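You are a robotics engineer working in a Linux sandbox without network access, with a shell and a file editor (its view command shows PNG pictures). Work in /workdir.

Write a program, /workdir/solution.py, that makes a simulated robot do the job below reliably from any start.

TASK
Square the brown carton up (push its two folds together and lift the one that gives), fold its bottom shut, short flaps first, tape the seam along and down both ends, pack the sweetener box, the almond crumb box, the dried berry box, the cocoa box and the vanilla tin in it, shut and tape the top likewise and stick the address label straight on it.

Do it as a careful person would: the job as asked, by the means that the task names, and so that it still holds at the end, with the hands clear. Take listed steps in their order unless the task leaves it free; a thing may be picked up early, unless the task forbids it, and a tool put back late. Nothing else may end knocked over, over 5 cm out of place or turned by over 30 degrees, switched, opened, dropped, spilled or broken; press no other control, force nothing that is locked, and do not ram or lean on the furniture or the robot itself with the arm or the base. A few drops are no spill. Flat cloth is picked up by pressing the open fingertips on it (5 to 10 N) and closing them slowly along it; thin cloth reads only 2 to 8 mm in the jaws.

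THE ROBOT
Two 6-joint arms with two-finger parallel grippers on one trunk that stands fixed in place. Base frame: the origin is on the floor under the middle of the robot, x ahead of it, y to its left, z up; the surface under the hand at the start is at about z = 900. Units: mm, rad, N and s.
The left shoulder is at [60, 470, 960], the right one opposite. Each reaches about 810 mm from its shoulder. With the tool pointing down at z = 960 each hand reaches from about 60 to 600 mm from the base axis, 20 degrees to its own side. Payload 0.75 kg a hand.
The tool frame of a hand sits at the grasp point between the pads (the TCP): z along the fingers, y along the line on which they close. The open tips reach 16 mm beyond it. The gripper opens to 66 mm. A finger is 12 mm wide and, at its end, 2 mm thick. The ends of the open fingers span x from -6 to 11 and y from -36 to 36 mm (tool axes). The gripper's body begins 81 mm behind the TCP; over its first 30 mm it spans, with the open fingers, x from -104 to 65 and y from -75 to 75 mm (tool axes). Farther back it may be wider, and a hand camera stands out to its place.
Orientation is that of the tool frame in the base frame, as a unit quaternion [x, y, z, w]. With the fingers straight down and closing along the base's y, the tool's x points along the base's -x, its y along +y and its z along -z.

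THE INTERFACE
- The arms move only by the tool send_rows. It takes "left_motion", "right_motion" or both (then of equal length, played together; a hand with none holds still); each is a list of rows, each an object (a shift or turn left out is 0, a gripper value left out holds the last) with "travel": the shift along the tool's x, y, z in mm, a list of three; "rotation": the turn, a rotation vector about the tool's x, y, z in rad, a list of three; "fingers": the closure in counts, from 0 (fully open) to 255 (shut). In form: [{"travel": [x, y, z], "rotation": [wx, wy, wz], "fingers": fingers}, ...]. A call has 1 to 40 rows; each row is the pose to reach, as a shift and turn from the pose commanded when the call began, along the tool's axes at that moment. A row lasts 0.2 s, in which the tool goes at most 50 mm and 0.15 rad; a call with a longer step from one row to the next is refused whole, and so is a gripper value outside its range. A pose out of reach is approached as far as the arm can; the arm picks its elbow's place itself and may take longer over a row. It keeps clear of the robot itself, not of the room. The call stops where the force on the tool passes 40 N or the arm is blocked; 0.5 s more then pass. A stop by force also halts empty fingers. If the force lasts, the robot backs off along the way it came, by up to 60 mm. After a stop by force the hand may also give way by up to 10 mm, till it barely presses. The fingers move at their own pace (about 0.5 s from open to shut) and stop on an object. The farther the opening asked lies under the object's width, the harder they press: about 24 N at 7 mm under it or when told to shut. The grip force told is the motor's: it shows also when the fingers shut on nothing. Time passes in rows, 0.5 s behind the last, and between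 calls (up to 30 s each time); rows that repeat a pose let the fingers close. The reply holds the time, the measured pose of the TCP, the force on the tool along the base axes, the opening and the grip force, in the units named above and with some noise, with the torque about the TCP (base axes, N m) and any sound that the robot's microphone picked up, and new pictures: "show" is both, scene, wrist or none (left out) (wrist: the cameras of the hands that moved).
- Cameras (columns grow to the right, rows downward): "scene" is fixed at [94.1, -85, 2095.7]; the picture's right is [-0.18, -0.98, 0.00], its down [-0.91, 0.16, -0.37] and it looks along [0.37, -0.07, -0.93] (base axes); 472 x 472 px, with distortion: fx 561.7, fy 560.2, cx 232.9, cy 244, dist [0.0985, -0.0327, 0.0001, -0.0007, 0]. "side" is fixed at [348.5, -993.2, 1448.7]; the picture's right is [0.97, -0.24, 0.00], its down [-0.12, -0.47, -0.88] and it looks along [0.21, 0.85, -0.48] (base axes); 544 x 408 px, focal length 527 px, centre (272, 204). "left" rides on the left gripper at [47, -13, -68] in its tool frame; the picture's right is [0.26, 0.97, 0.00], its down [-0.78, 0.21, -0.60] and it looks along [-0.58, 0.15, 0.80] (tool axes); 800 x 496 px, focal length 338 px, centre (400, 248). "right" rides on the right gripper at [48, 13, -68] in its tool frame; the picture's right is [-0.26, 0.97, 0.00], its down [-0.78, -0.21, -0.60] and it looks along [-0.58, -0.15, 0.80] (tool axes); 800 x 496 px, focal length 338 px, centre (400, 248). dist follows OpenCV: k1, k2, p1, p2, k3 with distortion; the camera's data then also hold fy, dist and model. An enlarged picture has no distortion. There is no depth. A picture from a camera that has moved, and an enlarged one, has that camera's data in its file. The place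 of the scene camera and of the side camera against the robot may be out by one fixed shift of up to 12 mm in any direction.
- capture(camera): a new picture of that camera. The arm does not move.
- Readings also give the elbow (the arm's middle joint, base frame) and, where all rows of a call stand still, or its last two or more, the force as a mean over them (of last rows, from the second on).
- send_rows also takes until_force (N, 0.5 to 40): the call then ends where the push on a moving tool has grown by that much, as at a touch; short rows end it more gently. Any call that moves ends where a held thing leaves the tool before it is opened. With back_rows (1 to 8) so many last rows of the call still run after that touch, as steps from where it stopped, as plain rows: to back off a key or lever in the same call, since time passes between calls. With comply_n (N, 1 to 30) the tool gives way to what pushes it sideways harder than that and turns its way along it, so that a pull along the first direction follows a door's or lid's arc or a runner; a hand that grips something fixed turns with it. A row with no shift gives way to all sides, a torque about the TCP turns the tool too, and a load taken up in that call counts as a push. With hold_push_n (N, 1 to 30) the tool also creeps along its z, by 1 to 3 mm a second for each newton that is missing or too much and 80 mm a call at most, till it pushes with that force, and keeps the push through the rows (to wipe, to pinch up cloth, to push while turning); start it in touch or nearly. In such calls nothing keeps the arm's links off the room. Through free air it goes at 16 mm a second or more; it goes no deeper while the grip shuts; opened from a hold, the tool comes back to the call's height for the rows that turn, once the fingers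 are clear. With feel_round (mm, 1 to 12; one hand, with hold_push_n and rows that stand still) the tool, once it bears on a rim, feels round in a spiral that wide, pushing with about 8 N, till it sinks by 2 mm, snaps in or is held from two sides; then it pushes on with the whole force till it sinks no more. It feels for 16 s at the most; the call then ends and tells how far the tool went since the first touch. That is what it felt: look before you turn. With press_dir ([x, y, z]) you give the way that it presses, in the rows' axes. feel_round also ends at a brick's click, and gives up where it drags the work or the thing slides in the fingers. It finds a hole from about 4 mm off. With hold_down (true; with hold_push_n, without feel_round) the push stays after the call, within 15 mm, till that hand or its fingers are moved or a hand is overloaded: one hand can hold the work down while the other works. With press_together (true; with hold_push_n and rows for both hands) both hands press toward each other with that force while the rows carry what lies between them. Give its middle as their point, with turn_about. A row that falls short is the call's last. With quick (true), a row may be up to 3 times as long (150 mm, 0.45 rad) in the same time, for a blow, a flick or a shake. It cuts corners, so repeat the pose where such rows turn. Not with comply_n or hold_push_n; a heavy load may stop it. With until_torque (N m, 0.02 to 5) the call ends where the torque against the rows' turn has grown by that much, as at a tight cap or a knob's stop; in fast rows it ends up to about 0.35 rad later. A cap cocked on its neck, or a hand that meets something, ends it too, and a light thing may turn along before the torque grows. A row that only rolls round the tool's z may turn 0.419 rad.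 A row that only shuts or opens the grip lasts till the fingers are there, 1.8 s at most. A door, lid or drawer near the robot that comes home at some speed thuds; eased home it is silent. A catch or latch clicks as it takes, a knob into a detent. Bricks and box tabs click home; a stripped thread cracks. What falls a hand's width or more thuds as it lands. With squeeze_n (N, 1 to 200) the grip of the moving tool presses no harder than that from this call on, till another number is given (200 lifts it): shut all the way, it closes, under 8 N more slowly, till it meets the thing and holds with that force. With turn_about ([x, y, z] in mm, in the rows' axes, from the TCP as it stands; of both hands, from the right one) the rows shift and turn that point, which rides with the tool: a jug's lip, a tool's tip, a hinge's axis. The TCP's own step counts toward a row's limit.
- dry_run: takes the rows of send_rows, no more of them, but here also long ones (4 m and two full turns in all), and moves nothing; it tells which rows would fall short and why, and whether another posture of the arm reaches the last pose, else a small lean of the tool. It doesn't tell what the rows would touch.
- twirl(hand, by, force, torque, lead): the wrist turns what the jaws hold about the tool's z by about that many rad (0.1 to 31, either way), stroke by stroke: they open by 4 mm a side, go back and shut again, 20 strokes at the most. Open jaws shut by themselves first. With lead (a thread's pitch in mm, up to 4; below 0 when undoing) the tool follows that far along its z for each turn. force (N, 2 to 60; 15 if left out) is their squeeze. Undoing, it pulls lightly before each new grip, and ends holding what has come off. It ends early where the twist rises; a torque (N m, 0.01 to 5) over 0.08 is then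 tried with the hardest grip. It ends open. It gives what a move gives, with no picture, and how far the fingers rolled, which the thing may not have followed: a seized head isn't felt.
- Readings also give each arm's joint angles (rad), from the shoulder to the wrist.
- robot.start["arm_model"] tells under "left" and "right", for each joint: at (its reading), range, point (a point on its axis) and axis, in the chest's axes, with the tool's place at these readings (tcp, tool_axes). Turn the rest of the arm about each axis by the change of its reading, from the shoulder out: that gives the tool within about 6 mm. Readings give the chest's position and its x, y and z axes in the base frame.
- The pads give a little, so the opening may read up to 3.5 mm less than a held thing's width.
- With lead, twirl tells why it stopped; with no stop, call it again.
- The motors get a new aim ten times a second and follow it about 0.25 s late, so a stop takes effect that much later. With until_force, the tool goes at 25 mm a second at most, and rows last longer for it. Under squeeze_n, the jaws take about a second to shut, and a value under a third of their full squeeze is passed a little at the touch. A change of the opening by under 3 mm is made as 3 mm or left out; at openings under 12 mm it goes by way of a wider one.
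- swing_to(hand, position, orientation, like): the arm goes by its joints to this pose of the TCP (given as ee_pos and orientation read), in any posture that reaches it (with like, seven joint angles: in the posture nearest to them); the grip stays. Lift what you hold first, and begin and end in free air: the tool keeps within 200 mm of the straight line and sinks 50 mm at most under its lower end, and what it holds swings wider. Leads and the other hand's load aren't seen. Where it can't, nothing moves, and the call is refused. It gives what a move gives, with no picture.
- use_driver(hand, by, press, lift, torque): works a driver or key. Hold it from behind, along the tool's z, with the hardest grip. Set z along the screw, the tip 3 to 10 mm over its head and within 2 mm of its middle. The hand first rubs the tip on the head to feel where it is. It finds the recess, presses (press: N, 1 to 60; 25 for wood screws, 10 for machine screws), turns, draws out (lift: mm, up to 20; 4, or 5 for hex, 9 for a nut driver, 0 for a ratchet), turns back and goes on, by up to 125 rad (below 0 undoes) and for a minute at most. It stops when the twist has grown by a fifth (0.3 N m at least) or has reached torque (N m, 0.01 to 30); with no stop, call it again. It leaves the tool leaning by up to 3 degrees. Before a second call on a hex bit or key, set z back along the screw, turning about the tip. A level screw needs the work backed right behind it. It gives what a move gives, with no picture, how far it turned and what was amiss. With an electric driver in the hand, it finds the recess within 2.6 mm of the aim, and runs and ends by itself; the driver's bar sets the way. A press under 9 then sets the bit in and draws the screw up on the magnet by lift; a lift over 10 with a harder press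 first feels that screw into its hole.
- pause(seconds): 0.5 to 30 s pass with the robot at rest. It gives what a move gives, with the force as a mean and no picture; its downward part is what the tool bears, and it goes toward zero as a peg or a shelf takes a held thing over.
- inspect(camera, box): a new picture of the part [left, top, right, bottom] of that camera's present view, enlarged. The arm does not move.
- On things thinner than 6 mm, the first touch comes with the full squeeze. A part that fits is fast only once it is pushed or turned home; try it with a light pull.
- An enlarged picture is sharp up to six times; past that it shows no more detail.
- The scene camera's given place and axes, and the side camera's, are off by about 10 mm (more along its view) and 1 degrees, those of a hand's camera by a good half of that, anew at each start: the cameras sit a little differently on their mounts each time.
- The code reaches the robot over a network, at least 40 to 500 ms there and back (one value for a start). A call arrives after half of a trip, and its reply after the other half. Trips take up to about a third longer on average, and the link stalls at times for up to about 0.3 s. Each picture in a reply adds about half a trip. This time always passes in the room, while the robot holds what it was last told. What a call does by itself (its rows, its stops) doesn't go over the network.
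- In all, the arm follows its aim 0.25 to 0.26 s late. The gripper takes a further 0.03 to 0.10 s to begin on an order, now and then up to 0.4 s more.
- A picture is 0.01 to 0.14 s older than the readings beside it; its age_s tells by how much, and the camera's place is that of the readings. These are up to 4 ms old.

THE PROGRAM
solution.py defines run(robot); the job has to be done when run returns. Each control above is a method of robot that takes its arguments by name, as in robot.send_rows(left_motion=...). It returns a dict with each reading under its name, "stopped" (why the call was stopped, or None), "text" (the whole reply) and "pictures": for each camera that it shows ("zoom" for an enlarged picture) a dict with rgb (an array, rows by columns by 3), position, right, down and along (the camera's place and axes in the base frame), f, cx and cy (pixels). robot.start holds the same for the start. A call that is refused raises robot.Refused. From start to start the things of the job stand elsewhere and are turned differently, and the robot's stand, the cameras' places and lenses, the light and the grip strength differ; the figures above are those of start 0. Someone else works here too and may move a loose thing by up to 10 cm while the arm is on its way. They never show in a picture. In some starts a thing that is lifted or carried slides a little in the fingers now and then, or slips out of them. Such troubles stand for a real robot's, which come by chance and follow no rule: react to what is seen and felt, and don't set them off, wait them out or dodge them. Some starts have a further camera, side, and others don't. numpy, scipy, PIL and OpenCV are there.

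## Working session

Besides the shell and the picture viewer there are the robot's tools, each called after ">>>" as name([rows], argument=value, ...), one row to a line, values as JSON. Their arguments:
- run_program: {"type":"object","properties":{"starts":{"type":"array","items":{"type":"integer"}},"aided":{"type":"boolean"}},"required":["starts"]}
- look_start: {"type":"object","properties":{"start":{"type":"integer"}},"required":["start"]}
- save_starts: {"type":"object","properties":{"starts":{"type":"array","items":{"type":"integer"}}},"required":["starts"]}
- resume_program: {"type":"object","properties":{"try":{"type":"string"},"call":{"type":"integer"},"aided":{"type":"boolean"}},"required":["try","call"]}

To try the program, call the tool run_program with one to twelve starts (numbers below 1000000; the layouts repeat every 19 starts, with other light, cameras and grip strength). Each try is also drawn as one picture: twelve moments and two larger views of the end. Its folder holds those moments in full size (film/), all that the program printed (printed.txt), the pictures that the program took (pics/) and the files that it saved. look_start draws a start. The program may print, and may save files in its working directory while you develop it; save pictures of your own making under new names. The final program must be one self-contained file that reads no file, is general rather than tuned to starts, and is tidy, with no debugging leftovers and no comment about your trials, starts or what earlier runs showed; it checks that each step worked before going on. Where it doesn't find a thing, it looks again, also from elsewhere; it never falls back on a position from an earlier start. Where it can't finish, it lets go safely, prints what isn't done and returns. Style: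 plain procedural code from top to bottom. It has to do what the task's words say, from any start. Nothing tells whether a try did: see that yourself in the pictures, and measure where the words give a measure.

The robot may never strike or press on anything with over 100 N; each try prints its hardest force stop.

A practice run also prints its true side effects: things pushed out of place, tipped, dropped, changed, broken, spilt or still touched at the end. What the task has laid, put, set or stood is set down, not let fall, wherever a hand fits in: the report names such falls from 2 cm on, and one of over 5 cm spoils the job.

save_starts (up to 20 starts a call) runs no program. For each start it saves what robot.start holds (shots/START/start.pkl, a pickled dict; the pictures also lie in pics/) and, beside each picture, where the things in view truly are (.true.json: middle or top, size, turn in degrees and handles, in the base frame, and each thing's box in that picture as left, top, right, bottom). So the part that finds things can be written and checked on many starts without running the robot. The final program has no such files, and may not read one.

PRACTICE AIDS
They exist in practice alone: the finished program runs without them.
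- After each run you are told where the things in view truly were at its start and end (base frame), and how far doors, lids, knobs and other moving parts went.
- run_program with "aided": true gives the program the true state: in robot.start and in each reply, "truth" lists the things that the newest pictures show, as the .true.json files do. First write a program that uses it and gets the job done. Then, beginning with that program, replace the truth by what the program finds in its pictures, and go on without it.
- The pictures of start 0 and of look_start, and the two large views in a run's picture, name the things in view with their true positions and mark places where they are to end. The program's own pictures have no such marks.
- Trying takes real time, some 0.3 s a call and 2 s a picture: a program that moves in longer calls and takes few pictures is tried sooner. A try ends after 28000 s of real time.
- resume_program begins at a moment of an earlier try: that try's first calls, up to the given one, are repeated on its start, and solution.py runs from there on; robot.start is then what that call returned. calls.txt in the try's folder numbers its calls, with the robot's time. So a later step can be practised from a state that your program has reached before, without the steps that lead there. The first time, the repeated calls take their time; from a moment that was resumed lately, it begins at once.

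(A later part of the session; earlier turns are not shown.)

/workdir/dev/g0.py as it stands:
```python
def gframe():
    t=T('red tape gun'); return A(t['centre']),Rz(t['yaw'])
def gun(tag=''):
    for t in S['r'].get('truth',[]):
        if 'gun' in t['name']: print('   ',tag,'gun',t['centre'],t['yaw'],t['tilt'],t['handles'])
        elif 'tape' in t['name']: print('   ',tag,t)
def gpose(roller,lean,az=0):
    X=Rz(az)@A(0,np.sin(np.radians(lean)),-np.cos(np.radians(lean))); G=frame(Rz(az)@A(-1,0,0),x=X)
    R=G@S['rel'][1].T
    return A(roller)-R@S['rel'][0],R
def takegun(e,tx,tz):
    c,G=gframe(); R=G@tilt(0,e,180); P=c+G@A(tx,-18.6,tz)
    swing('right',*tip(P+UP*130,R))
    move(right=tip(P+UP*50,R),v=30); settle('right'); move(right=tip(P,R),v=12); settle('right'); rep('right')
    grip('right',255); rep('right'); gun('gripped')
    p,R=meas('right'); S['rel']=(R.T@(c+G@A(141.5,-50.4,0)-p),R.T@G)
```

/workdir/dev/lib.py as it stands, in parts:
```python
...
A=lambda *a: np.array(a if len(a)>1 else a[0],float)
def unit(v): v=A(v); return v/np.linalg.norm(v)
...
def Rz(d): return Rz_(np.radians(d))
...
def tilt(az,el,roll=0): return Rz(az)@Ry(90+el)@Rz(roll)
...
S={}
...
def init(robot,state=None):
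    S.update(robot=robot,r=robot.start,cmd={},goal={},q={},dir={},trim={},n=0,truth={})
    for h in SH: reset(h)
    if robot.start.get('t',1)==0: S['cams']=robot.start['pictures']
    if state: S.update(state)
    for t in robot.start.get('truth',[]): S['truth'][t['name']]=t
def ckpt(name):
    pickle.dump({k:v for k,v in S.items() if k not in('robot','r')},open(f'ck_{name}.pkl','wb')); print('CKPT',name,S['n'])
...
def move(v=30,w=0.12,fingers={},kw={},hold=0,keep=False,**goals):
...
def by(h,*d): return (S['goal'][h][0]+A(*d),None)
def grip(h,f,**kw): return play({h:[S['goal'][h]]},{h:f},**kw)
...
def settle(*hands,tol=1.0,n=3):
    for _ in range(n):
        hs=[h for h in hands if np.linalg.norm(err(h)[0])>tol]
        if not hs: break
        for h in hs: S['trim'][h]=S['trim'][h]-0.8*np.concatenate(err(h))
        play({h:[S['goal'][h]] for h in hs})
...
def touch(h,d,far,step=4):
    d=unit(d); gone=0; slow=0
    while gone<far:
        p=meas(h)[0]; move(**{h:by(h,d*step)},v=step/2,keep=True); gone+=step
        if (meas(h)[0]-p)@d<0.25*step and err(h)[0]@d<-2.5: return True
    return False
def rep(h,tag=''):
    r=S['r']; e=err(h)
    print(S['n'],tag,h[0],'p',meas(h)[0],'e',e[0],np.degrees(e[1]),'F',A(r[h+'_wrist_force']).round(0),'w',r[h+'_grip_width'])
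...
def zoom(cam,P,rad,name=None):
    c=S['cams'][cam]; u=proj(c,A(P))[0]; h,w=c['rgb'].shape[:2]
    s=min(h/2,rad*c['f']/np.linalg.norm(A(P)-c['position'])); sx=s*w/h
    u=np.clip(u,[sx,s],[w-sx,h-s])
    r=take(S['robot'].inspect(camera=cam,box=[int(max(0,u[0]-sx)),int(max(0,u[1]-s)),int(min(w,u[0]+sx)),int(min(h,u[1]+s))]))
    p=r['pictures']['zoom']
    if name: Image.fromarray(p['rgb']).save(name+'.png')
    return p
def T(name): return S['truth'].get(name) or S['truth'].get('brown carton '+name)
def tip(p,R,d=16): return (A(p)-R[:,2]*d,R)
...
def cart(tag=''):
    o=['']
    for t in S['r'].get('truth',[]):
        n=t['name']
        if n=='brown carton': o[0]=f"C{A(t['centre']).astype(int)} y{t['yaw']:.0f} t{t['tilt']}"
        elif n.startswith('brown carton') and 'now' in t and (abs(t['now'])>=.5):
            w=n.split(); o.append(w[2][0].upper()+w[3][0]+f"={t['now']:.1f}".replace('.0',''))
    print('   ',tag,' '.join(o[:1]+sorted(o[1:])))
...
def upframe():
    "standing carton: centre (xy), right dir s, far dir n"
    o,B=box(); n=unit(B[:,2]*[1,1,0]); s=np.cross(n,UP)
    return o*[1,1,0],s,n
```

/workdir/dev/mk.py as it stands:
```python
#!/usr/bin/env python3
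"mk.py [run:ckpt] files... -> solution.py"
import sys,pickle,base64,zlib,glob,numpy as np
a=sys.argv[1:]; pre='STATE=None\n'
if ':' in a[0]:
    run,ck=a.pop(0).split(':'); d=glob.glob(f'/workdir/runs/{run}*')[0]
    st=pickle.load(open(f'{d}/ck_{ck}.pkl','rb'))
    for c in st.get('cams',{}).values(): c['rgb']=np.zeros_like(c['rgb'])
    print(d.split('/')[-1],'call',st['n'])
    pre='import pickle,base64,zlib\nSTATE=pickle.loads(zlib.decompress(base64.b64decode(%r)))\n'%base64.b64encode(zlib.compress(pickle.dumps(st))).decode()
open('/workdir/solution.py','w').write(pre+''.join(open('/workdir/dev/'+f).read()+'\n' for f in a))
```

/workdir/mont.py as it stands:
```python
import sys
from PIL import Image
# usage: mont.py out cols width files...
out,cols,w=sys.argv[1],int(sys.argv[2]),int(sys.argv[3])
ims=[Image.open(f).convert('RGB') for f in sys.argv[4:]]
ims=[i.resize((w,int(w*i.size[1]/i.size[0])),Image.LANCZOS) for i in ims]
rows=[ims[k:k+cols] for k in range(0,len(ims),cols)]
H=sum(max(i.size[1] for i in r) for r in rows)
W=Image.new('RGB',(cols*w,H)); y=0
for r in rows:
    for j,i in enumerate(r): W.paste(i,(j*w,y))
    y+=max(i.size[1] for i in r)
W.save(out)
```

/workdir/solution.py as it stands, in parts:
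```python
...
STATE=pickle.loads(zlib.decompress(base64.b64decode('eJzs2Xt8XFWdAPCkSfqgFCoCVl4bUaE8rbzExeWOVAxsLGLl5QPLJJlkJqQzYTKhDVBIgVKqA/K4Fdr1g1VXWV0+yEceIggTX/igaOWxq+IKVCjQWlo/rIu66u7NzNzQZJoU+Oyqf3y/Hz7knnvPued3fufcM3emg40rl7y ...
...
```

>>> resume_program(try="027_start16", call=48, aided=true)

```text
start 16: the program crashed; ended at 78 s after 1 calls; force stops 0; side effects: parcel left bottom is still touched; parcel gun is still touched; picture: runs/030_start16/film.png
truly, at the start (base frame, mm): brown carton middle [475.0, -195.0, 902.0], turned -90.0 degrees; sweetener box middle [560.0, 120.0, 932.0], turned -90.0 degrees; brown carton inside top [432.0, -195.0, 976.0], turned -90.0 degrees; almond crumb box middle [560.0, 40.0, 932.0], turned -90.0 degrees; dried berry box middle [385.0, 175.0, 931.0], turned -90.0 degrees; cocoa box middle [385.0, 265.0, 931.0], turned -90.0 degrees; vanilla tin middle [400.0, 80.0, 934.0], turned -90.0 degrees; address label middle [521.0, 250.0, 989.0], turned -90.0 degrees; brown carton left bottom flap middle [393.0, -162.0, 908.0], turned to 0.0 degrees (shut 90.0, open 0.0); brown carton front bottom flap middle [389.0, -195.0, 902.0], turned to 0.0 degrees (shut 90.0, open 0.0); brown carton left wall middle [475.0, -162.0, 908.0], turned to 2.0 degrees (shut 90.0, open 0.0); brown carton back bottom flap middle [389.0, -340.0, 911.0], turned to 0.0 degrees (shut 90.0, open 0.0); brown carton left top flap middle [556.0, -162.0, 908.0], turned to 0.0 degrees (shut 90.0, open 0.0); brown carton right bottom flap middle [393.0, -373.0, 904.0], turned to -0.0 degrees (shut 90.0, open 0.0); brown carton front top flap middle [560.0, -195.0, 902.0], turned to 0.0 degrees (shut 90.0, open 0.0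); brown carton back wall middle [475.0, -340.0, 911.0], turned to 178.0 degrees (shut 90.0, open 0.0)
truly, at the end (base frame, mm): brown carton middle [476.0, -197.0, 902.0], turned -90.0 degrees; sweetener box middle [560.0, 120.0, 932.0], turned -90.0 degrees; brown carton inside top [433.0, -197.0, 976.0], turned -90.0 degrees; almond crumb box middle [560.0, 40.0, 932.0], turned -90.0 degrees; dried berry box middle [385.0, 175.0, 931.0], turned -90.0 degrees; cocoa box middle [385.0, 265.0, 931.0], turned -90.0 degrees; vanilla tin middle [400.0, 80.0, 934.0], turned -90.0 degrees; address label middle [521.0, 250.0, 989.0], turned -90.0 degrees; brown carton left bottom flap middle [394.0, -164.0, 908.0], turned to 0.3 degrees (shut 90.0, open 0.0); red tape gun middle [478.0, -370.0, 1034.0], turned 91.0 degrees; brown carton front bottom flap middle [391.0, -197.0, 902.0], turned to 0.0 degrees (shut 90.0, open 0.0); brown carton left wall middle [476.0, -164.0, 908.0], turned to 2.0 degrees (shut 90.0, open 0.0); brown carton left top flap middle [557.0, -164.0, 908.0], turned to 0.0 degrees (shut 90.0, open 0.0); brown carton back wall middle [476.0, -342.0, 911.0], turned to 178.0 degrees (shut 90.0, open 0.0); brown carton right wall middle [475.0, -375.0, 904.0], turned to 2.0 degrees (shut 90.0, open 0.0); brown carton front top flap middle [561.0, -197.0, 902.0], turned to 0.0 degrees (shut 90.0, open 0.0)
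truly, parts that move: brown carton left bottom flap turns from 90 (shut) to 0 (open) degrees: 0 at the start, 0 to 0.3 on the way, 0.3 at the end; brown carton front bottom flap turns from 90 (shut) to 0 (open) degrees: 0 at the start, 0 to 0 on the way, 0 at the end; brown carton left wall turns from 90 (shut) to 0 (open) degrees: 2 at the start, 2 to 2 on the way, 2 at the end; brown carton back bottom flap turns from 90 (shut) to 0 (open) degrees: 0 at the start, 0 to 0 on the way, 0 at the end; brown carton left top flap turns from 90 (shut) to 0 (open) degrees: 0 at the start, 0 to 0 on the way, 0 at the end; brown carton right bottom flap turns from 90 (shut) to 0 (open) degrees: -0 at the start, -0 to -0 on the way, -0 at the end; brown carton front top flap turns from 90 (shut) to 0 (open) degrees: 0 at the start, 0 to 0 on the way, 0 at the end; brown carton back wall turns from 90 (shut) to 0 (open) degrees: 178 at the start, 178 to 178 on the way, 178 at the end
Traceback (most recent call last):
  File "solution.py", line 264, in run
    move(right=[gpose(A(490,-300,990),0,30),gpose(A(500,-165,960),0,80)],v=25,w=.12); rep('right'); cart(); gun()
    ~~~~^^^^^^^^^^^^^^^^^^^^^^^^^^^^^^^^^^^^^^^^^^^^^^^^^^^^^^^^^^^^^^^^^^^^^^^^^^^^
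  File "solution.py", line 135, in move
    return play(paths,fingers,keep,**kw)
  File "solution.py", line 97, in play
    for h,path in paths.items(): cm[h],st[h]=commands(h,(list(path)+[path[-1]]*n)[:n],keep)
                                             ~~~~~~~~^^^^^^^^^^^^^^^^^^^^^^^^^^^^^^^^^^^^^^
  File "solution.py", line 91, in commands
    if qn is None or np.abs(qn-q).max()>0.9: raise ValueError(f'{h} cannot reach {p} z={R[:,2]*100} d={wdist(h,p,R):.0f} q={q} -> {iks(h,p,R)}')
                                             ^^^^^^^^^^^^^^^^^^^^^^^^^^^^^^^^^^^^^^^^^^^^^^^^^^^^^^^^^^^^^^^^^^^^^^^^^^^^^^^^^^^^^^^^^^^^^^^^^^^
ValueError: right cannot reach [ 530.9 -162.6 1153.4] z=[  7.3  60.7 -79.1] d=605 q=[ 0.4  0.5  0.6  0.5  1.6 -0.8] -> []
```

```bash
cd /workdir/dev; cat > e11.py <<'E'
def run(robot):
    init(robot,STATE)
    move(right=by('right',0,0,50))
    move(right=[gpose(A(470,-300,990),0,30),gpose(A(490,-165,960),-15,80)],v=25,w=.12); rep('right'); cart(); gun()
    move(right=gpose(A(490,-165,940),-15,80),v=10); touch('right',-UP,40); rep('right')
    move(right=by('right',0,0,-3),keep=True,hold=5); rep('right'); ckpt('down')
    zoom('side',A(475,-165,930),70,'s0'); gun()
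    for k in range(3):
        move(right=by('right',-35,0,0),v=7,keep=True); rep('right'); cart()
    print(S['r']['text'][-300:])
    zoom('side',A(450,-165,930),110,'s1'); gun(); ckpt('laid')
    move(right=by('right',-10,0,50),v=5,keep=True); rep('right'); cart()
    zoom('side',A(450,-165,950),130,'s2'); gun()
E
./mk.py 027:laid lib.py g0.py e11.py
```

```text
027_start16 call 48
```

>>> resume_program(try="027_start16", call=48, aided=true)

```text
start 16: the program ran to its end; ended at 106 s after 17 calls; force stops 0; side effects: parcel left bottom is still touched; parcel gun is still touched; picture: runs/031_start16/film.png
truly, at the start (base frame, mm): brown carton middle [475.0, -195.0, 902.0], turned -90.0 degrees; sweetener box middle [560.0, 120.0, 932.0], turned -90.0 degrees; brown carton inside top [432.0, -195.0, 976.0], turned -90.0 degrees; almond crumb box middle [560.0, 40.0, 932.0], turned -90.0 degrees; dried berry box middle [385.0, 175.0, 931.0], turned -90.0 degrees; cocoa box middle [385.0, 265.0, 931.0], turned -90.0 degrees; vanilla tin middle [400.0, 80.0, 934.0], turned -90.0 degrees; address label middle [521.0, 250.0, 989.0], turned -90.0 degrees; brown carton left bottom flap middle [393.0, -162.0, 908.0], turned to 0.0 degrees (shut 90.0, open 0.0); brown carton front bottom flap middle [389.0, -195.0, 902.0], turned to 0.0 degrees (shut 90.0, open 0.0); brown carton left wall middle [475.0, -162.0, 908.0], turned to 2.0 degrees (shut 90.0, open 0.0); brown carton back bottom flap middle [389.0, -340.0, 911.0], turned to 0.0 degrees (shut 90.0, open 0.0); brown carton left top flap middle [556.0, -162.0, 908.0], turned to 0.0 degrees (shut 90.0, open 0.0); brown carton right bottom flap middle [393.0, -373.0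, 904.0], turned to -0.0 degrees (shut 90.0, open 0.0); brown carton front top flap middle [560.0, -195.0, 902.0], turned to 0.0 degrees (shut 90.0, open 0.0); brown carton back wall middle [475.0, -340.0, 911.0], turned to 178.0 degrees (shut 90.0, open 0.0)
truly, at the end (base frame, mm): brown carton middle [476.0, -197.0, 902.0], turned -90.0 degrees; sweetener box middle [560.0, 120.0, 932.0], turned -90.0 degrees; brown carton inside top [433.0, -197.0, 976.0], turned -90.0 degrees; almond crumb box middle [560.0, 40.0, 932.0], turned -90.0 degrees; dried berry box middle [385.0, 175.0, 931.0], turned -90.0 degrees; cocoa box middle [385.0, 265.0, 931.0], turned -90.0 degrees; vanilla tin middle [400.0, 80.0, 934.0], turned -90.0 degrees; address label middle [521.0, 250.0, 989.0], turned -90.0 degrees; brown carton left bottom flap middle [394.0, -164.0, 908.0], turned to 0.4 degrees (shut 90.0, open 0.0); red tape gun middle [383.0, -163.0, 1109.0], turned -7.0 degrees; brown carton front bottom flap middle [390.0, -197.0, 902.0], turned to 0.0 degrees (shut 90.0, open 0.0); brown carton left wall middle [476.0, -164.0, 908.0], turned to 2.0 degrees (shut 90.0, open 0.0); brown carton left top flap middle [557.0, -165.0, 908.0], turned to 0.0 degrees (shut 90.0, open 0.0); brown carton front top flap middle [561.0, -197.0, 902.0], turned to 0.0 degrees (shut 90.0, open 0.0); brown carton back bottom flap middle [390.0, -342.0, 911.0], turned to 0.0 degrees (shut 90.0, open 0.0); brown carton back wall middle [476.0, -342.0, 911.0], turned to 178.0 degrees (shut 90.0, open 0.0)
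truly, parts that move: brown carton left bottom flap turns from 90 (shut) to 0 (open) degrees: 0 at the start, 0 to 0.4 on the way, 0.4 at the end; brown carton front bottom flap turns from 90 (shut) to 0 (open) degrees: 0 at the start, 0 to 0.1 on the way, 0 at the end; brown carton left wall turns from 90 (shut) to 0 (open) degrees: 2 at the start, 2 to 2 on the way, 2 at the end; brown carton back bottom flap turns from 90 (shut) to 0 (open) degrees: 0 at the start, 0 to 0 on the way, 0 at the end; brown carton left top flap turns from 90 (shut) to 0 (open) degrees: 0 at the start, 0 to 0 on the way, 0 at the end; brown carton right bottom flap turns from 90 (shut) to 0 (open) degrees: -0 at the start, -0 to -0 on the way, -0 at the end; brown carton front top flap turns from 90 (shut) to 0 (open) degrees: 0 at the start, 0 to 0 on the way, 0 at the end; brown carton back wall turns from 90 (shut) to 0 (open) degrees: 178 at the start, 178 to 178 on the way, 178 at the end
50  r p [ 468.9 -154.3 1149.6] e [-1.7 -0.5 -5. ] [-0.4  0.9 -0.1] F [-11.  -6. -11.] w 21.7
     C[ 476 -197  902] y-90 t0 Bw=178 Lw=2
     gun [497.0, -163.0, 1104.0] -5.0 90 [[461.0, -159.0, 1192.0]]
57  r p [ 469.4 -152.9 1116.2] e [-1.2  0.9  5.6] [ 0.6 -0.2 -0.1] F [8. 4. 7.] w 21.7
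58  r p [ 469.3 -152.6 1116.3] e [-1.3  1.2  8.7] [ 0.9 -0.6  0. ] F [7. 4. 9.] w 21.7
CKPT down 58
     gun [498.0, -160.0, 1071.0] 1.0 92 [[460.0, -158.0, 1158.0]]
60  r p [ 437.3 -153.6 1116.1] e [1.7 0.2 8.5] [ 0.7 -0.9 -0.1] F [9. 3. 7.] w 21.7
     C[ 476 -197  902] y-90 t0 Bw=178 Lw=2
61  r p [ 402.5 -154.4 1116.3] e [ 1.9 -0.6  8.7] [ 0.8 -1.2 -0.1] F [8. 3. 8.] w 21.7
     C[ 476 -197  902] y-90 t0 Bw=178 Lw=2
62  r p [ 367.4 -153.4 1116. ] e [1.8 0.4 8.4] [ 0.8 -1.2 -0.1] F [7. 3. 8.] w 21.7
     C[ 476 -197  902] y-90 t0 Bw=178 Lw=2
inger_force: 28.9
right_joint angles: [0.677, -0.133, 0.0, 1.695, 0.337, 0.944, -0.897]
right_elbow: [75.0, -457.8, 1265.0]
right joints allow a turn about the tool's z of: [3.84, -2.094]
chest position: [-0.2, 0.1, 960.0]
chest axes: [[1.0, 0.0, 0.0001], [0.0, 1.0, -0.0001], [-0.0001, 0.0001, 1.0]]
     gun [397.0, -161.0, 1071.0] 0.0 91 [[358.0, -159.0, 1158.0]]
CKPT laid 63
64  r p [ 355.3 -154.5 1154.9] e [-0.3 -0.7 -2.7] [-0.5  0.6 -0.2] F [ -2.  -5. -10.] w 21.7
     C[ 476 -197  902] y-90 t0 Bw=178 Lw=2
     gun [383.0, -163.0, 1109.0] -7.0 90 [[347.0, -159.0, 1197.0]]
```

```bash
cd /workdir; python3 mont.py pics/m.png 3 544 runs/031_start16/s[012].png
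```

```text
(no output)
```

View /workdir/pics/m.png

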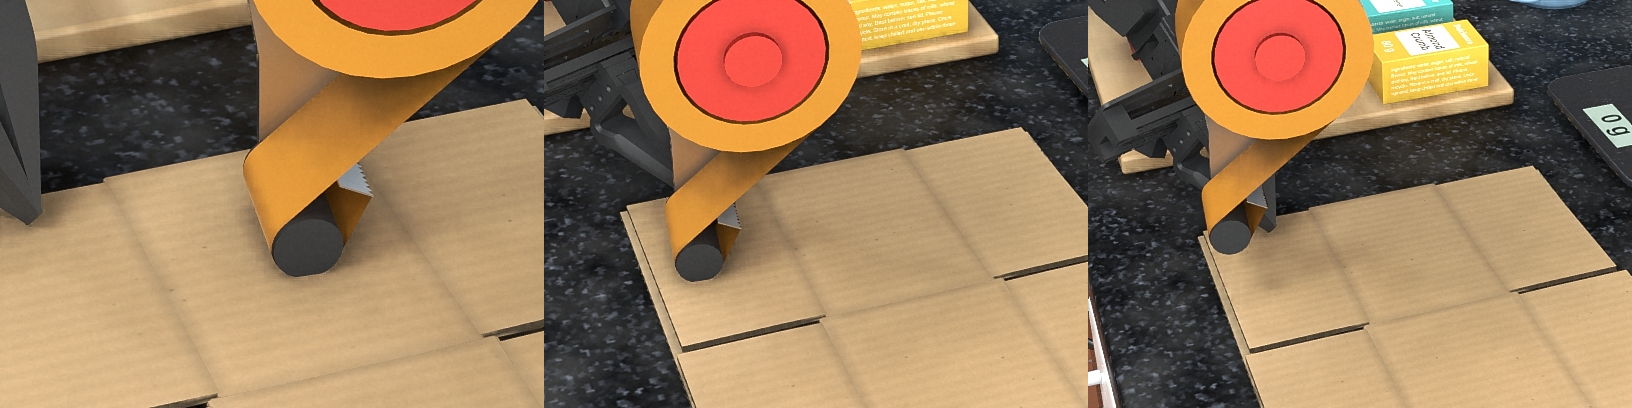

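```bash
cd /workdir/runs; for r in 015 016 019 021 022 023; do echo "== $r"; sed -n '/^def run/,$p' ${r}_start16/solution.py; done; tail -8 022_start16/printed.txt
```

```text
== 015
def run(robot):
    init(robot,STATE)
    C,a,es,eu=cframe()
    move(right=by('right',*(eu*87)),v=6,keep=True); rep('right'); cart()
    ckpt('in')
    move(left=by('left',0,0,40))
    cart('left off')
    for k in range(6):
        move(right=by('right',0,0,10),v=4,keep=True); rep('right'); cart()
    zoom('side',C(178,-60,905),200,'s2')
    for k in range(3):
        move(right=by('right',0,0,-20),v=4,keep=True); rep('right'); cart()

== 016
def run(robot):
    init(robot,STATE)
    C,a,es,eu=cframe()
    move(left=by('left',0,20,40))
    grip('right',255); rep('right'); cart('pinch')
    p,R=S['goal']['right']
    loc=A((p-C(0,0,0))@es,(p-C(0,0,0))@eu); print('tcp s,u',loc)
    R1=Rz(-a)@R; o=A(440,-55,0)
    p1=o+A(loc[1],-loc[0],p[2])
    move(right=(p1,R1),v=8,w=.03); settle('right'); rep('right'); cart('moved')
    RL=S['goal']['left'][1]
    C,a,es,eu=cframe()
    move(left=[tip(C(-15,-40,950),RL),tip(C(-15,-40,915),RL)]); touch('left',-UP,30); 
    move(left=(meas('left')[0]+A(0,0,2),None)); settle('left'); move(left=by('left',*(es*13)),v=4,keep=True); rep('left'); cart()
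    ckpt('held')
    print(T('back wall'),T('back bottom flap'))
    for th in [10,20,30,45,60,75,90,100]:
        t=np.radians(th)
        move(right=(p1+es*145*(np.cos(t)-1)-es*3+UP*(145*np.sin(t)-12),None),v=8,keep=True); rep('right',th); cart()
        if th==20: zoom('side',C(178,-60,905),200,'s1')
    ckpt('sq')
    zoom('side',C(100,-60,960),200,'s2')
    p,R=S['goal']['right']
    grip('right',150); cart('open')
    move(right=by('right',*(-R[:,2]*70)),v=10); cart('out')
    take(robot.pause(seconds=5)); cart()
    zoom('side',C(100,-60,960),200,'s3')

== 019
def run(robot):
    init(robot,STATE)
    R0=Rz(7)@S['goal']['right'][1]
    def at(th,b,dz=0):
        a=np.radians(th+b); br=np.radians(b)
        s=145*np.cos(a)+31*np.cos(br); z=145*np.sin(a)+31*np.sin(br)
        return (A(335,-260-s,912+z+dz),Rx(-b)@R0)
    move(right=at(56,55,40),v=20,w=.08); cart()
    move(right=[at(56,55),at(75,45),at(95,30),at(115,15),at(130,5)],v=10,w=.05); rep('right'); cart('130')
    zoom('side',A(400,-200,1000),220,'s1')
    move(right=[at(110,5),at(75,5,30)],v=10); cart('hang')
    move(right=[at(75,35,20),at(75,35),at(100,25),at(130,5),at(155,0)],v=10,w=.05); rep('right'); cart('155')
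    move(right=[at(130,0),at(110,0),at(80,0,30)],v=10); cart('hang')
    move(right=[at(85,30,20),at(85,30),at(105,20),at(130,5),at(155,0),at(178,0)],v=10,w=.05); rep('right'); cart('178')
    zoom('side',A(400,-200,950),220,'s2')
    move(right=[at(155,0),at(130,0),at(110,0),at(85,0,30)],v=10); cart('hang')
    ckpt('over')

== 021
def run(robot):
    init(robot,STATE)
    move(right=by('right',0,0,110),v=20)
    R=Rz(8)@frame([0,0,-1],[-1,0,0])
    move(right=(A(425,-235,1135),R),v=20,w=.08); cart(); o2,B2=box(); print(o2,B2*100)
    touch('right',-UP,50); rep('right'); cart()
    grip('right',150); cart('open'); 
    move(right=(A(405,-245,1175),Ry(-15)@R),v=15); cart('out'); o2,B2=box(); print(o2,B2*100)
    ckpt('stand')
    zoom('side',A(360,-300,1020),220,'s1')

== 022
def run(robot):
    init(robot,STATE)
    move(right=by('right',0,0,140),v=20)
    R=Rz(8)@frame([0,0,-1],[-1,0,0])
    move(right=[(A(370,-260,1215),Ry(-30)@R),(A(385,-260,1175),Ry(-4)@R)],v=20,w=.08); cart(); o2,B2=box(); print(o2,B2*100)
    move(right=(A(410,-240,1140),R),v=20,w=.08); cart()
    touch('right',-UP,50); rep('right'); cart()
    move(right=by('right',0,0,4)); grip('right',190); cart('open'); 
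    move(right=(A(400,-245,1175),Ry(-10)@R),v=15); cart('out'); o2,B2=box(); print(o2,B2*100)
    ckpt('stand')
    zoom('side',A(360,-300,1020),220,'s1')

== 023
def run(robot):
    init(robot,STATE)
    o,s,n=upframe(); print(T('right bottom flap'),T('back bottom flap'))
    R=frame(-UP,-s)
    P=o+s*106
    move(right=[(A(380,-300,1185),None),(P+UP*1180,R)],fingers={'right':100})
    move(right=(P+UP*1120,R),v=15); settle('right'); grip('right',255); cart('pinch')
    s=A(0,-1,0); n=A(1,0,0); o=A(400,-220,0); P=o+s*106; R=frame(-UP,-s)
    move(right=(P+UP*1122,R),v=12,w=.04); settle('right'); cart('moved'); print(upframe())
    ckpt('pinch')
    H=P+UP*1066
    def at(f,r): 
        Q=rv(n*-np.radians(f)); return (H+Q@UP*r,Q@R)
    move(right=at(0,48),v=4); rep('right'); cart()
    for f in(10,20,35,50):
        move(right=at(f,48),v=4,w=.04,keep=True); rep('right',f); cart()
    move(right=at(28,54),v=4,w=.04,keep=True); rep('right',f); cart()
    grip('right',170); move(right=at(26,100),v=15); cart('free'); print(upframe())
    ckpt('f1')
    zoom('side',A(400,-250,1020),220,'s1')

70  r p [ 409.4 -241.4 1124.9] e [-0.6 -1.4  4.9] [ 0.2 -0.5 -0.5] F [ 8.  6. 11.] w 2.4
     C[ 277 -335 1022] y-77 t89 Bb=-2.8 Bt=-1.2 Bw=93.7 Fb=1.3 Lb=1.3 Lw=86.3 Rb=-1
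    open C[ 280 -343 1021] y-72 t90 Bb=-8 Bt=-1.1 Bw=94.4 Fb=1.3 Lb=1.3 Lw=85.6 Rb=-1
    out C[ 278 -344 1021] y-71 t90 Bb=-8 Bw=94.4 Fb=1.3 Lb=1.3 Lw=85.6 Rb=-1 Rw=85.6
[ 350.  -324.5 1021. ] [[  26.1    0.    96.5]
 [ -96.5    0.    26.1]
 [   0.  -100.     0. ]]
CKPT stand 73
```

```bash
cd /workdir/dev; cat >> g0.py <<'E'
def kframe():
    "standing carton: P(n,l,z) and K"
    o,s,n=upframe(); K=np.column_stack([n,-s,UP])
    print('    K',o[:2],round(np.degrees(np.arctan2(n[1],n[0])),1))
    return (lambda *a: o+K@A(*a)),K
def arc(half,H,th,r,off=3):
    t=np.radians(th); return half-r*np.sin(t)+off*np.cos(t), H+r*np.cos(t)+off*np.sin(t)
E
cat > e12.py <<'E'
def run(robot):
    init(robot,STATE)
    P,K=kframe(); p,R=S['goal']['right']; K1=Rz(25); o1=A(404,-222,0); D=K1@K.T
    move(right=(o1+D@(p-P(0,0,0)),D@R),v=10,w=.04); settle('right')
    grip('right',150); move(right=by('right',0,0,50),v=15); cart()
    P,K=kframe(); H=1066
    RL=K@tilt(-90,45,0); RR=K@tilt(0,80,0)
    def L(th,r=48,off=5): l,z=arc(105,H,th,r,off); return tip(P(22,l,z),RL)
    def Rr(th,r=46,off=3,sg=-1): l,z=arc(105,H,th,r,off); return tip(P(26,sg*l,z),RR)
    move(left=[(A(330,50,1160),None),L(0,off=40)],right=[tip(P(26,-140,1170),RR),Rr(0,off=35)],fingers={'left':255,'right':255},v=35)
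    move(left=L(0,off=14),right=Rr(0,off=20),v=15); settle('left','right'); cart('ready')
    ckpt('c0')
    for ths in ([0,15,30],[45,60,75,90]):
        move(left=[L(min(t,80)) for t in ths],right=[Rr(t,off=max(3,11-t/2)) for t in ths],v=8); rep('left'); rep('right'); cart(); kframe()
    for t in (105,120,135,150):
        move(right=Rr(t),v=6); rep('right'); cart(t)
    zoom('side',P(0,0,1080),200,'s0')
    move(right=[Rr(110),Rr(80),tip(P(26,-40,1160),RR)],left=[L(60),L(30),L(0,off=60)],v=15); cart('free')
    P,K=kframe(); ckpt('c1')
    move(right=[tip(P(26,80,1160),RR),Rr(30,sg=1)],v=25)
    for t in (60,90,120,135,145):
        move(right=Rr(t,sg=1),v=8); rep('right'); cart(t)
    move(right=[Rr(110,sg=1),Rr(80,sg=1),tip(P(26,40,1170),RR)],v=15); cart('free'); kframe()
    ckpt('c2')
    zoom('side',P(0,0,1080),200,'s1')
E
./mk.py 023:pinch lib.py g0.py e12.py
```

```text
023_start16 call 78
```

>>> resume_program(try="023_start16", call=78, aided=true)

```text
start 16: the program crashed; ended at 184 s after 9 calls; force stops 0; side effects: none; picture: runs/032_start16/film.png
truly, at the start (base frame, mm): brown carton middle [475.0, -195.0, 902.0], turned -90.0 degrees; sweetener box middle [560.0, 120.0, 932.0], turned -90.0 degrees; brown carton inside top [432.0, -195.0, 976.0], turned -90.0 degrees; almond crumb box middle [560.0, 40.0, 932.0], turned -90.0 degrees; dried berry box middle [385.0, 175.0, 931.0], turned -90.0 degrees; cocoa box middle [385.0, 265.0, 931.0], turned -90.0 degrees; vanilla tin middle [400.0, 80.0, 934.0], turned -90.0 degrees; address label middle [521.0, 250.0, 989.0], turned -90.0 degrees; brown carton left bottom flap middle [393.0, -162.0, 908.0], turned to 0.0 degrees (shut 90.0, open 0.0); brown carton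 front bottom flap middle [389.0, -195.0, 902.0], turned to 0.0 degrees (shut 90.0, open 0.0); brown carton left wall middle [475.0, -162.0, 908.0], turned to 2.0 degrees (shut 90.0, open 0.0); brown carton back bottom flap middle [389.0, -340.0, 911.0], turned to 0.0 degrees (shut 90.0, open 0.0); brown carton left top flap middle [556.0, -162.0, 908.0], turned to 0.0 degrees (shut 90.0, open 0.0); brown carton right bottom flap middle [393.0, -373.0, 904.0], turned to -0.0 degrees (shut 90.0, open 0.0); brown carton front top flap middle [560.0, -195.0, 902.0], turned to 0.0 degrees (shut 90.0, open 0.0); brown carton back wall middle [475.0, -340.0, 911.0], turned to 178.0 degrees (shut 90.0, open 0.0)
truly, at the end (base frame, mm): brown carton middle [338.0, -254.0, 1021.0], turned -54.0 degrees; sweetener box middle [560.0, 120.0, 932.0], turned -90.0 degrees; brown carton inside top [399.0, -210.0, 1064.0], turned -54.0 degrees; almond crumb box middle [560.0, 40.0, 932.0], turned -90.0 degrees; dried berry box middle [385.0, 175.0, 931.0], turned -90.0 degrees; cocoa box middle [385.0, 265.0, 931.0], turned -90.0 degrees; vanilla tin middle [400.0, 80.0, 934.0], turned -90.0 degrees; address label middle [521.0, 250.0, 989.0], turned -90.0 degrees; brown carton right bottom flap middle [468.0, -309.0, 1103.0], turned to -1.4 degrees (shut 90.0, open 0.0); brown carton left bottom flap middle [344.0, -135.0, 1103.0], turned to 1.3 degrees (shut 90.0, open 0.0); brown carton right wall middle [467.0, -308.0, 1021.0], turned to 79.5 degrees (shut 90.0, open 0.0); brown carton left wall middle [343.0, -134.0, 1021.0], turned to 79.5 degrees (shut 90.0, open 0.0); brown carton back bottom flap middle [477.0, -186.0, 1106.0], turned to -8.0 degrees (shut 90.0, open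 0.0); brown carton front bottom flap middle [339.0, -253.0, 1107.0], turned to 1.3 degrees (shut 90.0, open 0.0); brown carton back wall middle [472.0, -189.0, 1021.0], turned to 100.5 degrees (shut 90.0, open 0.0); brown carton left top flap middle [343.0, -134.0, 940.0], turned to -1.2 degrees (shut 90.0, open 0.0)
truly, parts that move: brown carton left bottom flap turns from 90 (shut) to 0 (open) degrees: 0 at the start, 0 to 1.3 on the way, 1.3 at the end; brown carton front bottom flap turns from 90 (shut) to 0 (open) degrees: 0 at the start, 0 to 1.3 on the way, 1.3 at the end; brown carton left wall turns from 90 (shut) to 0 (open) degrees: 2 at the start, 2 to 79.7 on the way, 79.5 at the end; brown carton back bottom flap turns from 90 (shut) to 0 (open) degrees: 0 at the start, -8 to 0 on the way, -8 at the end; brown carton left top flap turns from 90 (shut) to 0 (open) degrees: 0 at the start, -1.2 to 0 on the way, -1.2 at the end; brown carton right bottom flap turns from 90 (shut) to 0 (open) degrees: -0 at the start, -2 to -0 on the way, -1.4 at the end; brown carton front top flap turns from 90 (shut) to 0 (open) degrees: 0 at the start, 0 to 0 on the way, 0 at the end; brown carton back wall turns from 90 (shut) to 0 (open) degrees: 178 at the start, 100.3 to 178 on the way, 100.5 at the end
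    K [ 378.  -224.5] 5.0
     C[ 338 -254 1021] y-54 t90 Bb=-8 Bw=100.5 Fb=1.3 Lb=1.3 Lw=79.5 Rb=-1.4 Rt=1.1 Rw=79.5
    K [ 405.  -221.5] 25.9
    ready C[ 338 -254 1021] y-54 t90 Bb=-8 Bw=100.5 Fb=1.3 Lb=1.3 Lt=-1.2 Lw=79.5 Rb=-1.4 Rt=1.1 Rw=79.5
CKPT c0 87
Traceback (most recent call last):
  File "solution.py", line 281, in run
    move(left=[L(min(t,80)) for t in ths],right=[Rr(t,off=max(3,11-t/2)) for t in ths],v=8); rep('left'); rep('right'); cart(); kframe()
    ~~~~^^^^^^^^^^^^^^^^^^^^^^^^^^^^^^^^^^^^^^^^^^^^^^^^^^^^^^^^^^^^^^^^^^^^^^^^^^^^^^^^^^^
  File "solution.py", line 135, in move
    return play(paths,fingers,keep,**kw)
  File "solution.py", line 97, in play
    for h,path in paths.items(): cm[h],st[h]=commands(h,(list(path)+[path[-1]]*n)[:n],keep)
                                             ~~~~~~~~^^^^^^^^^^^^^^^^^^^^^^^^^^^^^^^^^^^^^^
  File "solution.py", line 91, in commands
    if qn is None or np.abs(qn-q).max()>0.9: raise ValueError(f'{h} cannot reach {p} z={R[:,2]*100} d={wdist(h,p,R):.0f} q={q} -> {iks(h,p,R)}')
                                             ^^^^^^^^^^^^^^^^^^^^^^^^^^^^^^^^^^^^^^^^^^^^^^^^^^^^^^^^^^^^^^^^^^^^^^^^^^^^^^^^^^^^^^^^^^^^^^^^^^^
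ValueError: left cannot reach [ 377.3 -114.1 1125. ] z=[ 30.9 -63.6 -70.7] d=607 q=[ 1.1  0.8  0.4  0.   1.2 -0.1] -> []
```

```bash
cd /workdir/dev; cat >> g0.py <<'E'
def wall(name):
    "frame of a wall of the standing carton: W(along, out, z), K=(along,out,up)"
    o=A(T('brown carton')['centre'])/2+A(T('back wall')['centre'])/2; o[2]=0
    n=unit((A(T('back wall')['centre'])-o)*[1,1,0]); l=(A(T('left wall')['centre'])-o)*[1,1,0]; l=unit(l)
    if l@np.cross(UP,n)<0: n=-n
    c,e={'left':(l*105,n),'right':(-l*105,-n),'far':(n*72.5,-l),'near':(-n*72.5,l)}[name]
    K=np.column_stack([e,np.cross(UP,e),UP])
    return (lambda *a: o+c+K@A(*a)),K
E
cat > e12.py <<'E'
def run(robot):
    init(robot,STATE)
    H=1066; WL,KL=wall('left'); WR,KR=wall('right')
    RL=KL@tilt(-90,37,0); RR=KL@tilt(0,80,0)
    def L(th,r=48,off=5): l,z=arc(0,H,th,r,off); return tip(WL(10,l,z),RL)
    def Rr(th,r=46,off=3,sg=-1): l,z=arc(0,H,th,r,off); return tip((WL if sg>0 else WR)(26*sg,l,z),RR)
    move(left=L(0,off=14),right=Rr(0,off=20),v=15); settle('left','right'); cart('ready')
    for ths in ([0,15,30],[45,60,75,90]):
        move(left=[L(min(t,60)) for t in ths],right=[Rr(t,off=max(3,11-t/2)) for t in ths],v=8); rep('left'); rep('right'); cart(); kframe()
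    WR,KR=wall('right')
    for t in (105,120,135,150):
        move(right=Rr(t),v=6); rep('right'); cart(t)
    zoom('side',WR(0,-100,1080),200,'s0')
    move(right=[Rr(110),Rr(80),tip(WR(-26,-60,1160),RR)],left=[L(45),L(30),L(0,off=60)],v=15); cart('free')
    kframe(); ckpt('c1'); WL,KL=wall('left')
    move(right=[tip(WL(26,0,1160),RR),Rr(15,sg=1,off=10)],v=25)
    for t in (45,60,90,120,135,145):
        move(right=Rr(t,sg=1),v=8); rep('right'); cart(t)
    move(right=[Rr(110,sg=1),Rr(80,sg=1),tip(WL(26,-60,1170),RR)],v=15); cart('free'); kframe()
    ckpt('c2')
    zoom('side',WR(0,-100,1080),200,'s1')
E
./mk.py 032:c0 lib.py g0.py e12.py
```

```text
032_start16 call 87
```

>>> resume_program(try="032_start16", call=87, aided=true)

```text
start 16: the program crashed; ended at 202 s after 11 calls; force stops 0; side effects: parcel left bottom is still touched; parcel back bottom is still touched; parcel right bottom is still touched; picture: runs/033_start16/film.png
truly, at the start (base frame, mm): brown carton middle [475.0, -195.0, 902.0], turned -90.0 degrees; sweetener box middle [560.0, 120.0, 932.0], turned -90.0 degrees; brown carton inside top [432.0, -195.0, 976.0], turned -90.0 degrees; almond crumb box middle [560.0, 40.0, 932.0], turned -90.0 degrees; dried berry box middle [385.0, 175.0, 931.0], turned -90.0 degrees; cocoa box middle [385.0, 265.0, 931.0], turned -90.0 degrees; vanilla tin middle [400.0, 80.0, 934.0], turned -90.0 degrees; address label middle [521.0, 250.0, 989.0], turned -90.0 degrees; brown carton left bottom flap middle [393.0, -162.0, 908.0], turned to 0.0 degrees (shut 90.0, open 0.0); brown carton front bottom flap middle [389.0, -195.0, 902.0], turned to 0.0 degrees (shut 90.0, open 0.0); brown carton left wall middle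 [475.0, -162.0, 908.0], turned to 2.0 degrees (shut 90.0, open 0.0); brown carton back bottom flap middle [389.0, -340.0, 911.0], turned to 0.0 degrees (shut 90.0, open 0.0); brown carton left top flap middle [556.0, -162.0, 908.0], turned to 0.0 degrees (shut 90.0, open 0.0); brown carton right bottom flap middle [393.0, -373.0, 904.0], turned to -0.0 degrees (shut 90.0, open 0.0); brown carton front top flap middle [560.0, -195.0, 902.0], turned to 0.0 degrees (shut 90.0, open 0.0); brown carton back wall middle [475.0, -340.0, 911.0], turned to 178.0 degrees (shut 90.0, open 0.0)
truly, at the end (base frame, mm): brown carton middle [303.0, -213.0, 1021.0], turned -19.0 degrees; sweetener box middle [560.0, 120.0, 932.0], turned -90.0 degrees; brown carton inside top [327.0, -143.0, 1064.0], turned -19.0 degrees; almond crumb box middle [560.0, 40.0, 932.0], turned -90.0 degrees; dried berry box middle [385.0, 175.0, 931.0], turned -90.0 degrees; cocoa box middle [385.0, 265.0, 931.0], turned -90.0 degrees; vanilla tin middle [400.0, 80.0, 934.0], turned -90.0 degrees; address label middle [521.0, 250.0, 989.0], turned -90.0 degrees; brown carton right bottom flap middle [473.0, -225.0, 1100.0], turned to 22.7 degrees (shut 90.0, open 0.0); brown carton right wall middle [475.0, -238.0, 1021.0], turned to 26.5 degrees (shut 90.0, open 0.0); brown carton back wall middle [448.0, -191.0, 1022.0], turned to 153.5 degrees (shut 90.0, open 0.0); brown carton front bottom flap middle [302.0, -216.0, 1106.0], turned to -3.1 degrees (shut 90.0, open 0.0); brown carton left bottom flap middle [276.0, -170.0, 1103.0], turned to 4.9 degrees (shut 90.0, open 0.0); brown carton back bottom flap middle [452.0, -179.0, 1104.0], turned to -20.4 degrees (shut 90.0, open 0.0); brown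 carton right top flap middle [475.0, -237.0, 940.0], turned to -0.1 degrees (shut 90.0, open 0.0); brown carton left wall middle [276.0, -166.0, 1022.0], turned to 26.5 degrees (shut 90.0, open 0.0)
truly, parts that move: brown carton left bottom flap turns from 90 (shut) to 0 (open) degrees: 0 at the start, 0 to 5.5 on the way, 4.9 at the end; brown carton front bottom flap turns from 90 (shut) to 0 (open) degrees: 0 at the start, -3.5 to 1.3 on the way, -3.1 at the end; brown carton left wall turns from 90 (shut) to 0 (open) degrees: 2 at the start, 2 to 79.7 on the way, 26.5 at the end; brown carton back bottom flap turns from 90 (shut) to 0 (open) degrees: 0 at the start, -20.4 to 0 on the way, -20.4 at the end; brown carton left top flap turns from 90 (shut) to 0 (open) degrees: 0 at the start, -1.2 to 0 on the way, -1.2 at the end; brown carton right bottom flap turns from 90 (shut) to 0 (open) degrees: -0 at the start, -2 to 23.7 on the way, 22.7 at the end; brown carton front top flap turns from 90 (shut) to 0 (open) degrees: 0 at the start, 0 to 0 on the way, 0 at the end; brown carton back wall turns from 90 (shut) to 0 (open) degrees: 178 at the start, 100.3 to 178 on the way, 153.5 at the end
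3.5] e [ 3.9 -6.9  0.4] [-0.5  0.  -0.7] F [13.  2.  8.] w 0.0
     C[ 308 -266 1021] y-34 t90 Bb=-8.4 Bw=120.3 Fb=-0.9 Lb=3.3 Lt=-1.2 Lw=59.7 Rb=10.2 Rt=1.1 Rw=59.7
    K [ 374.5 -233.5] 26.0
93  l p [ 360.7 -154.3 1124.9] e [-4.1  0.8 20.9] [-1.7 -0.9 -0.1] F [-7. 16. -0.] w 0.0
93  r p [ 473.2 -271.2 1094.2] e [  6.7 -15.5   9.4] [-0.4 -1.4 -2. ] F [10. -2. 10.] w 0.0
     C[ 302 -246 1021] y-29 t90 Bb=-16.6 Bw=136.2 Fb=-2.1 Lb=5.5 Lw=43.8 Rb=23.7 Rt=1.1 Rw=43.8
    K [ 373.  -225.5] 16.1
94  r p [ 485.4 -246.7 1083.3] e [ 11.  -19.   10.6] [ 0.  -1.6 -2.3] F [ -6. -10.   1.] w 0.0
    105 C[ 306 -225 1022] y-20 t90 Bb=-20 Bt=1.5 Bw=148.2 Fb=-2.2 Lb=4.3 Lw=31.8 Rb=23.5 Rw=31.8
95  r p [ 483.2 -245.7 1065.8] e [  7.8 -14.3   4.4] [-0.3 -0.9 -1.9] F [13.  4. 10.] w 0.0
    120 C[ 305 -205 1021] y-19 t90 Bb=-20.4 Bt=1.6 Bw=156.5 Fb=-3.5 Lb=5 Lw=23.5 Rb=19.4 Rw=23.5
96  r p [ 482.1 -246.1 1064.8] e [ 4.8 -8.3 13.4] [ 0.8 -1.7 -1.7] F [ 9.  4. 13.] w 0.0
    135 C[ 304 -210 1021] y-19 t90 Bb=-20.4 Bt=1.2 Bw=155 Fb=-3.3 Lb=4.9 Lw=25 Rb=21.7 Rw=25
97  r p [ 481.1 -247.1 1064.4] e [ 1.3 -0.6 21. ] [ 1.9 -2.3 -1.3] F [ 7.  5. 18.] w 0.0
    150 C[ 303 -213 1021] y-19 t90 Bb=-20.4 Bt=1.1 Bw=153.6 Fb=-3.1 Lb=4.9 Lw=26.4 Rb=22.6 Rw=26.4
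Traceback (most recent call last):
  File "solution.py", line 289, in run
    move(right=[Rr(110),Rr(80),tip(WR(-26,-60,1160),RR)],left=[L(45),L(30),L(0,off=60)],v=15); cart('free')
    ~~~~^^^^^^^^^^^^^^^^^^^^^^^^^^^^^^^^^^^^^^^^^^^^^^^^^^^^^^^^^^^^^^^^^^^^^^^^^^^^^^^^^^^^^
  File "solution.py", line 135, in move
    return play(paths,fingers,keep,**kw)
  File "solution.py", line 97, in play
    for h,path in paths.items(): cm[h],st[h]=commands(h,(list(path)+[path[-1]]*n)[:n],keep)
                                             ~~~~~~~~^^^^^^^^^^^^^^^^^^^^^^^^^^^^^^^^^^^^^^
  File "solution.py", line 91, in commands
    if qn is None or np.abs(qn-q).max()>0.9: raise ValueError(f'{h} cannot reach {p} z={R[:,2]*100} d={wdist(h,p,R):.0f} q={q} -> {iks(h,p,R)}')
                                             ^^^^^^^^^^^^^^^^^^^^^^^^^^^^^^^^^^^^^^^^^^^^^^^^^^^^^^^^^^^^^^^^^^^^^^^^^^^^^^^^^^^^^^^^^^^^^^^^^^^
ValueError: right cannot reach [ 470.3 -213.5 1175.8] z=[ 15.6   7.6 -98.5] d=610 q=[ 0.6  0.5  0.5 -0.   2.   0.1] -> []
```

```bash
cd /workdir; cat runs/033_start16/printed.txt | head -8; ls runs/033_start16/film; python3 mont.py pics/m.png 3 520 $(ls runs/033_start16/film/*.png | sed -n '1p;3p;4p;5p;6p;8p')
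```

```text
    ready C[ 338 -254 1021] y-54 t90 Bb=-8 Bw=100.5 Fb=1.3 Lb=1.3 Lt=-1.2 Lw=79.5 Rb=-1.4 Rt=1.1 Rw=79.5
92  l p [ 356.6 -134.4 1131.1] e [ 0.3  3.3 11.4] [-0.9 -0.8  0.3] F [-8. 16. -0.] w 0.0
92  r p [ 481.6 -285.6 1123.5] e [ 3.9 -6.9  0.4] [-0.5  0.  -0.7] F [13.  2.  8.] w 0.0
     C[ 308 -266 1021] y-34 t90 Bb=-8.4 Bw=120.3 Fb=-0.9 Lb=3.3 Lt=-1.2 Lw=59.7 Rb=10.2 Rt=1.1 Rw=59.7
    K [ 374.5 -233.5] 26.0
93  l p [ 360.7 -154.3 1124.9] e [-4.1  0.8 20.9] [-1.7 -0.9 -0.1] F [-7. 16. -0.] w 0.0
93  r p [ 473.2 -271.2 1094.2] e [  6.7 -15.5   9.4] [-0.4 -1.4 -2. ] F [10. -2. 10.] w 0.0
     C[ 302 -246 1021] y-29 t90 Bb=-16.6 Bw=136.2 Fb=-2.1 Lb=5.5 Lw=43.8 Rb=23.7 Rt=1.1 Rw=43.8
00_168s.png
01_168s.png
02_179s.png
03_179s.png
04_179s.png
05_189s.png
06_189s.png
07_199s.png
08_199s.png
09_199s.png
10_202s.png
11_202s.png
```

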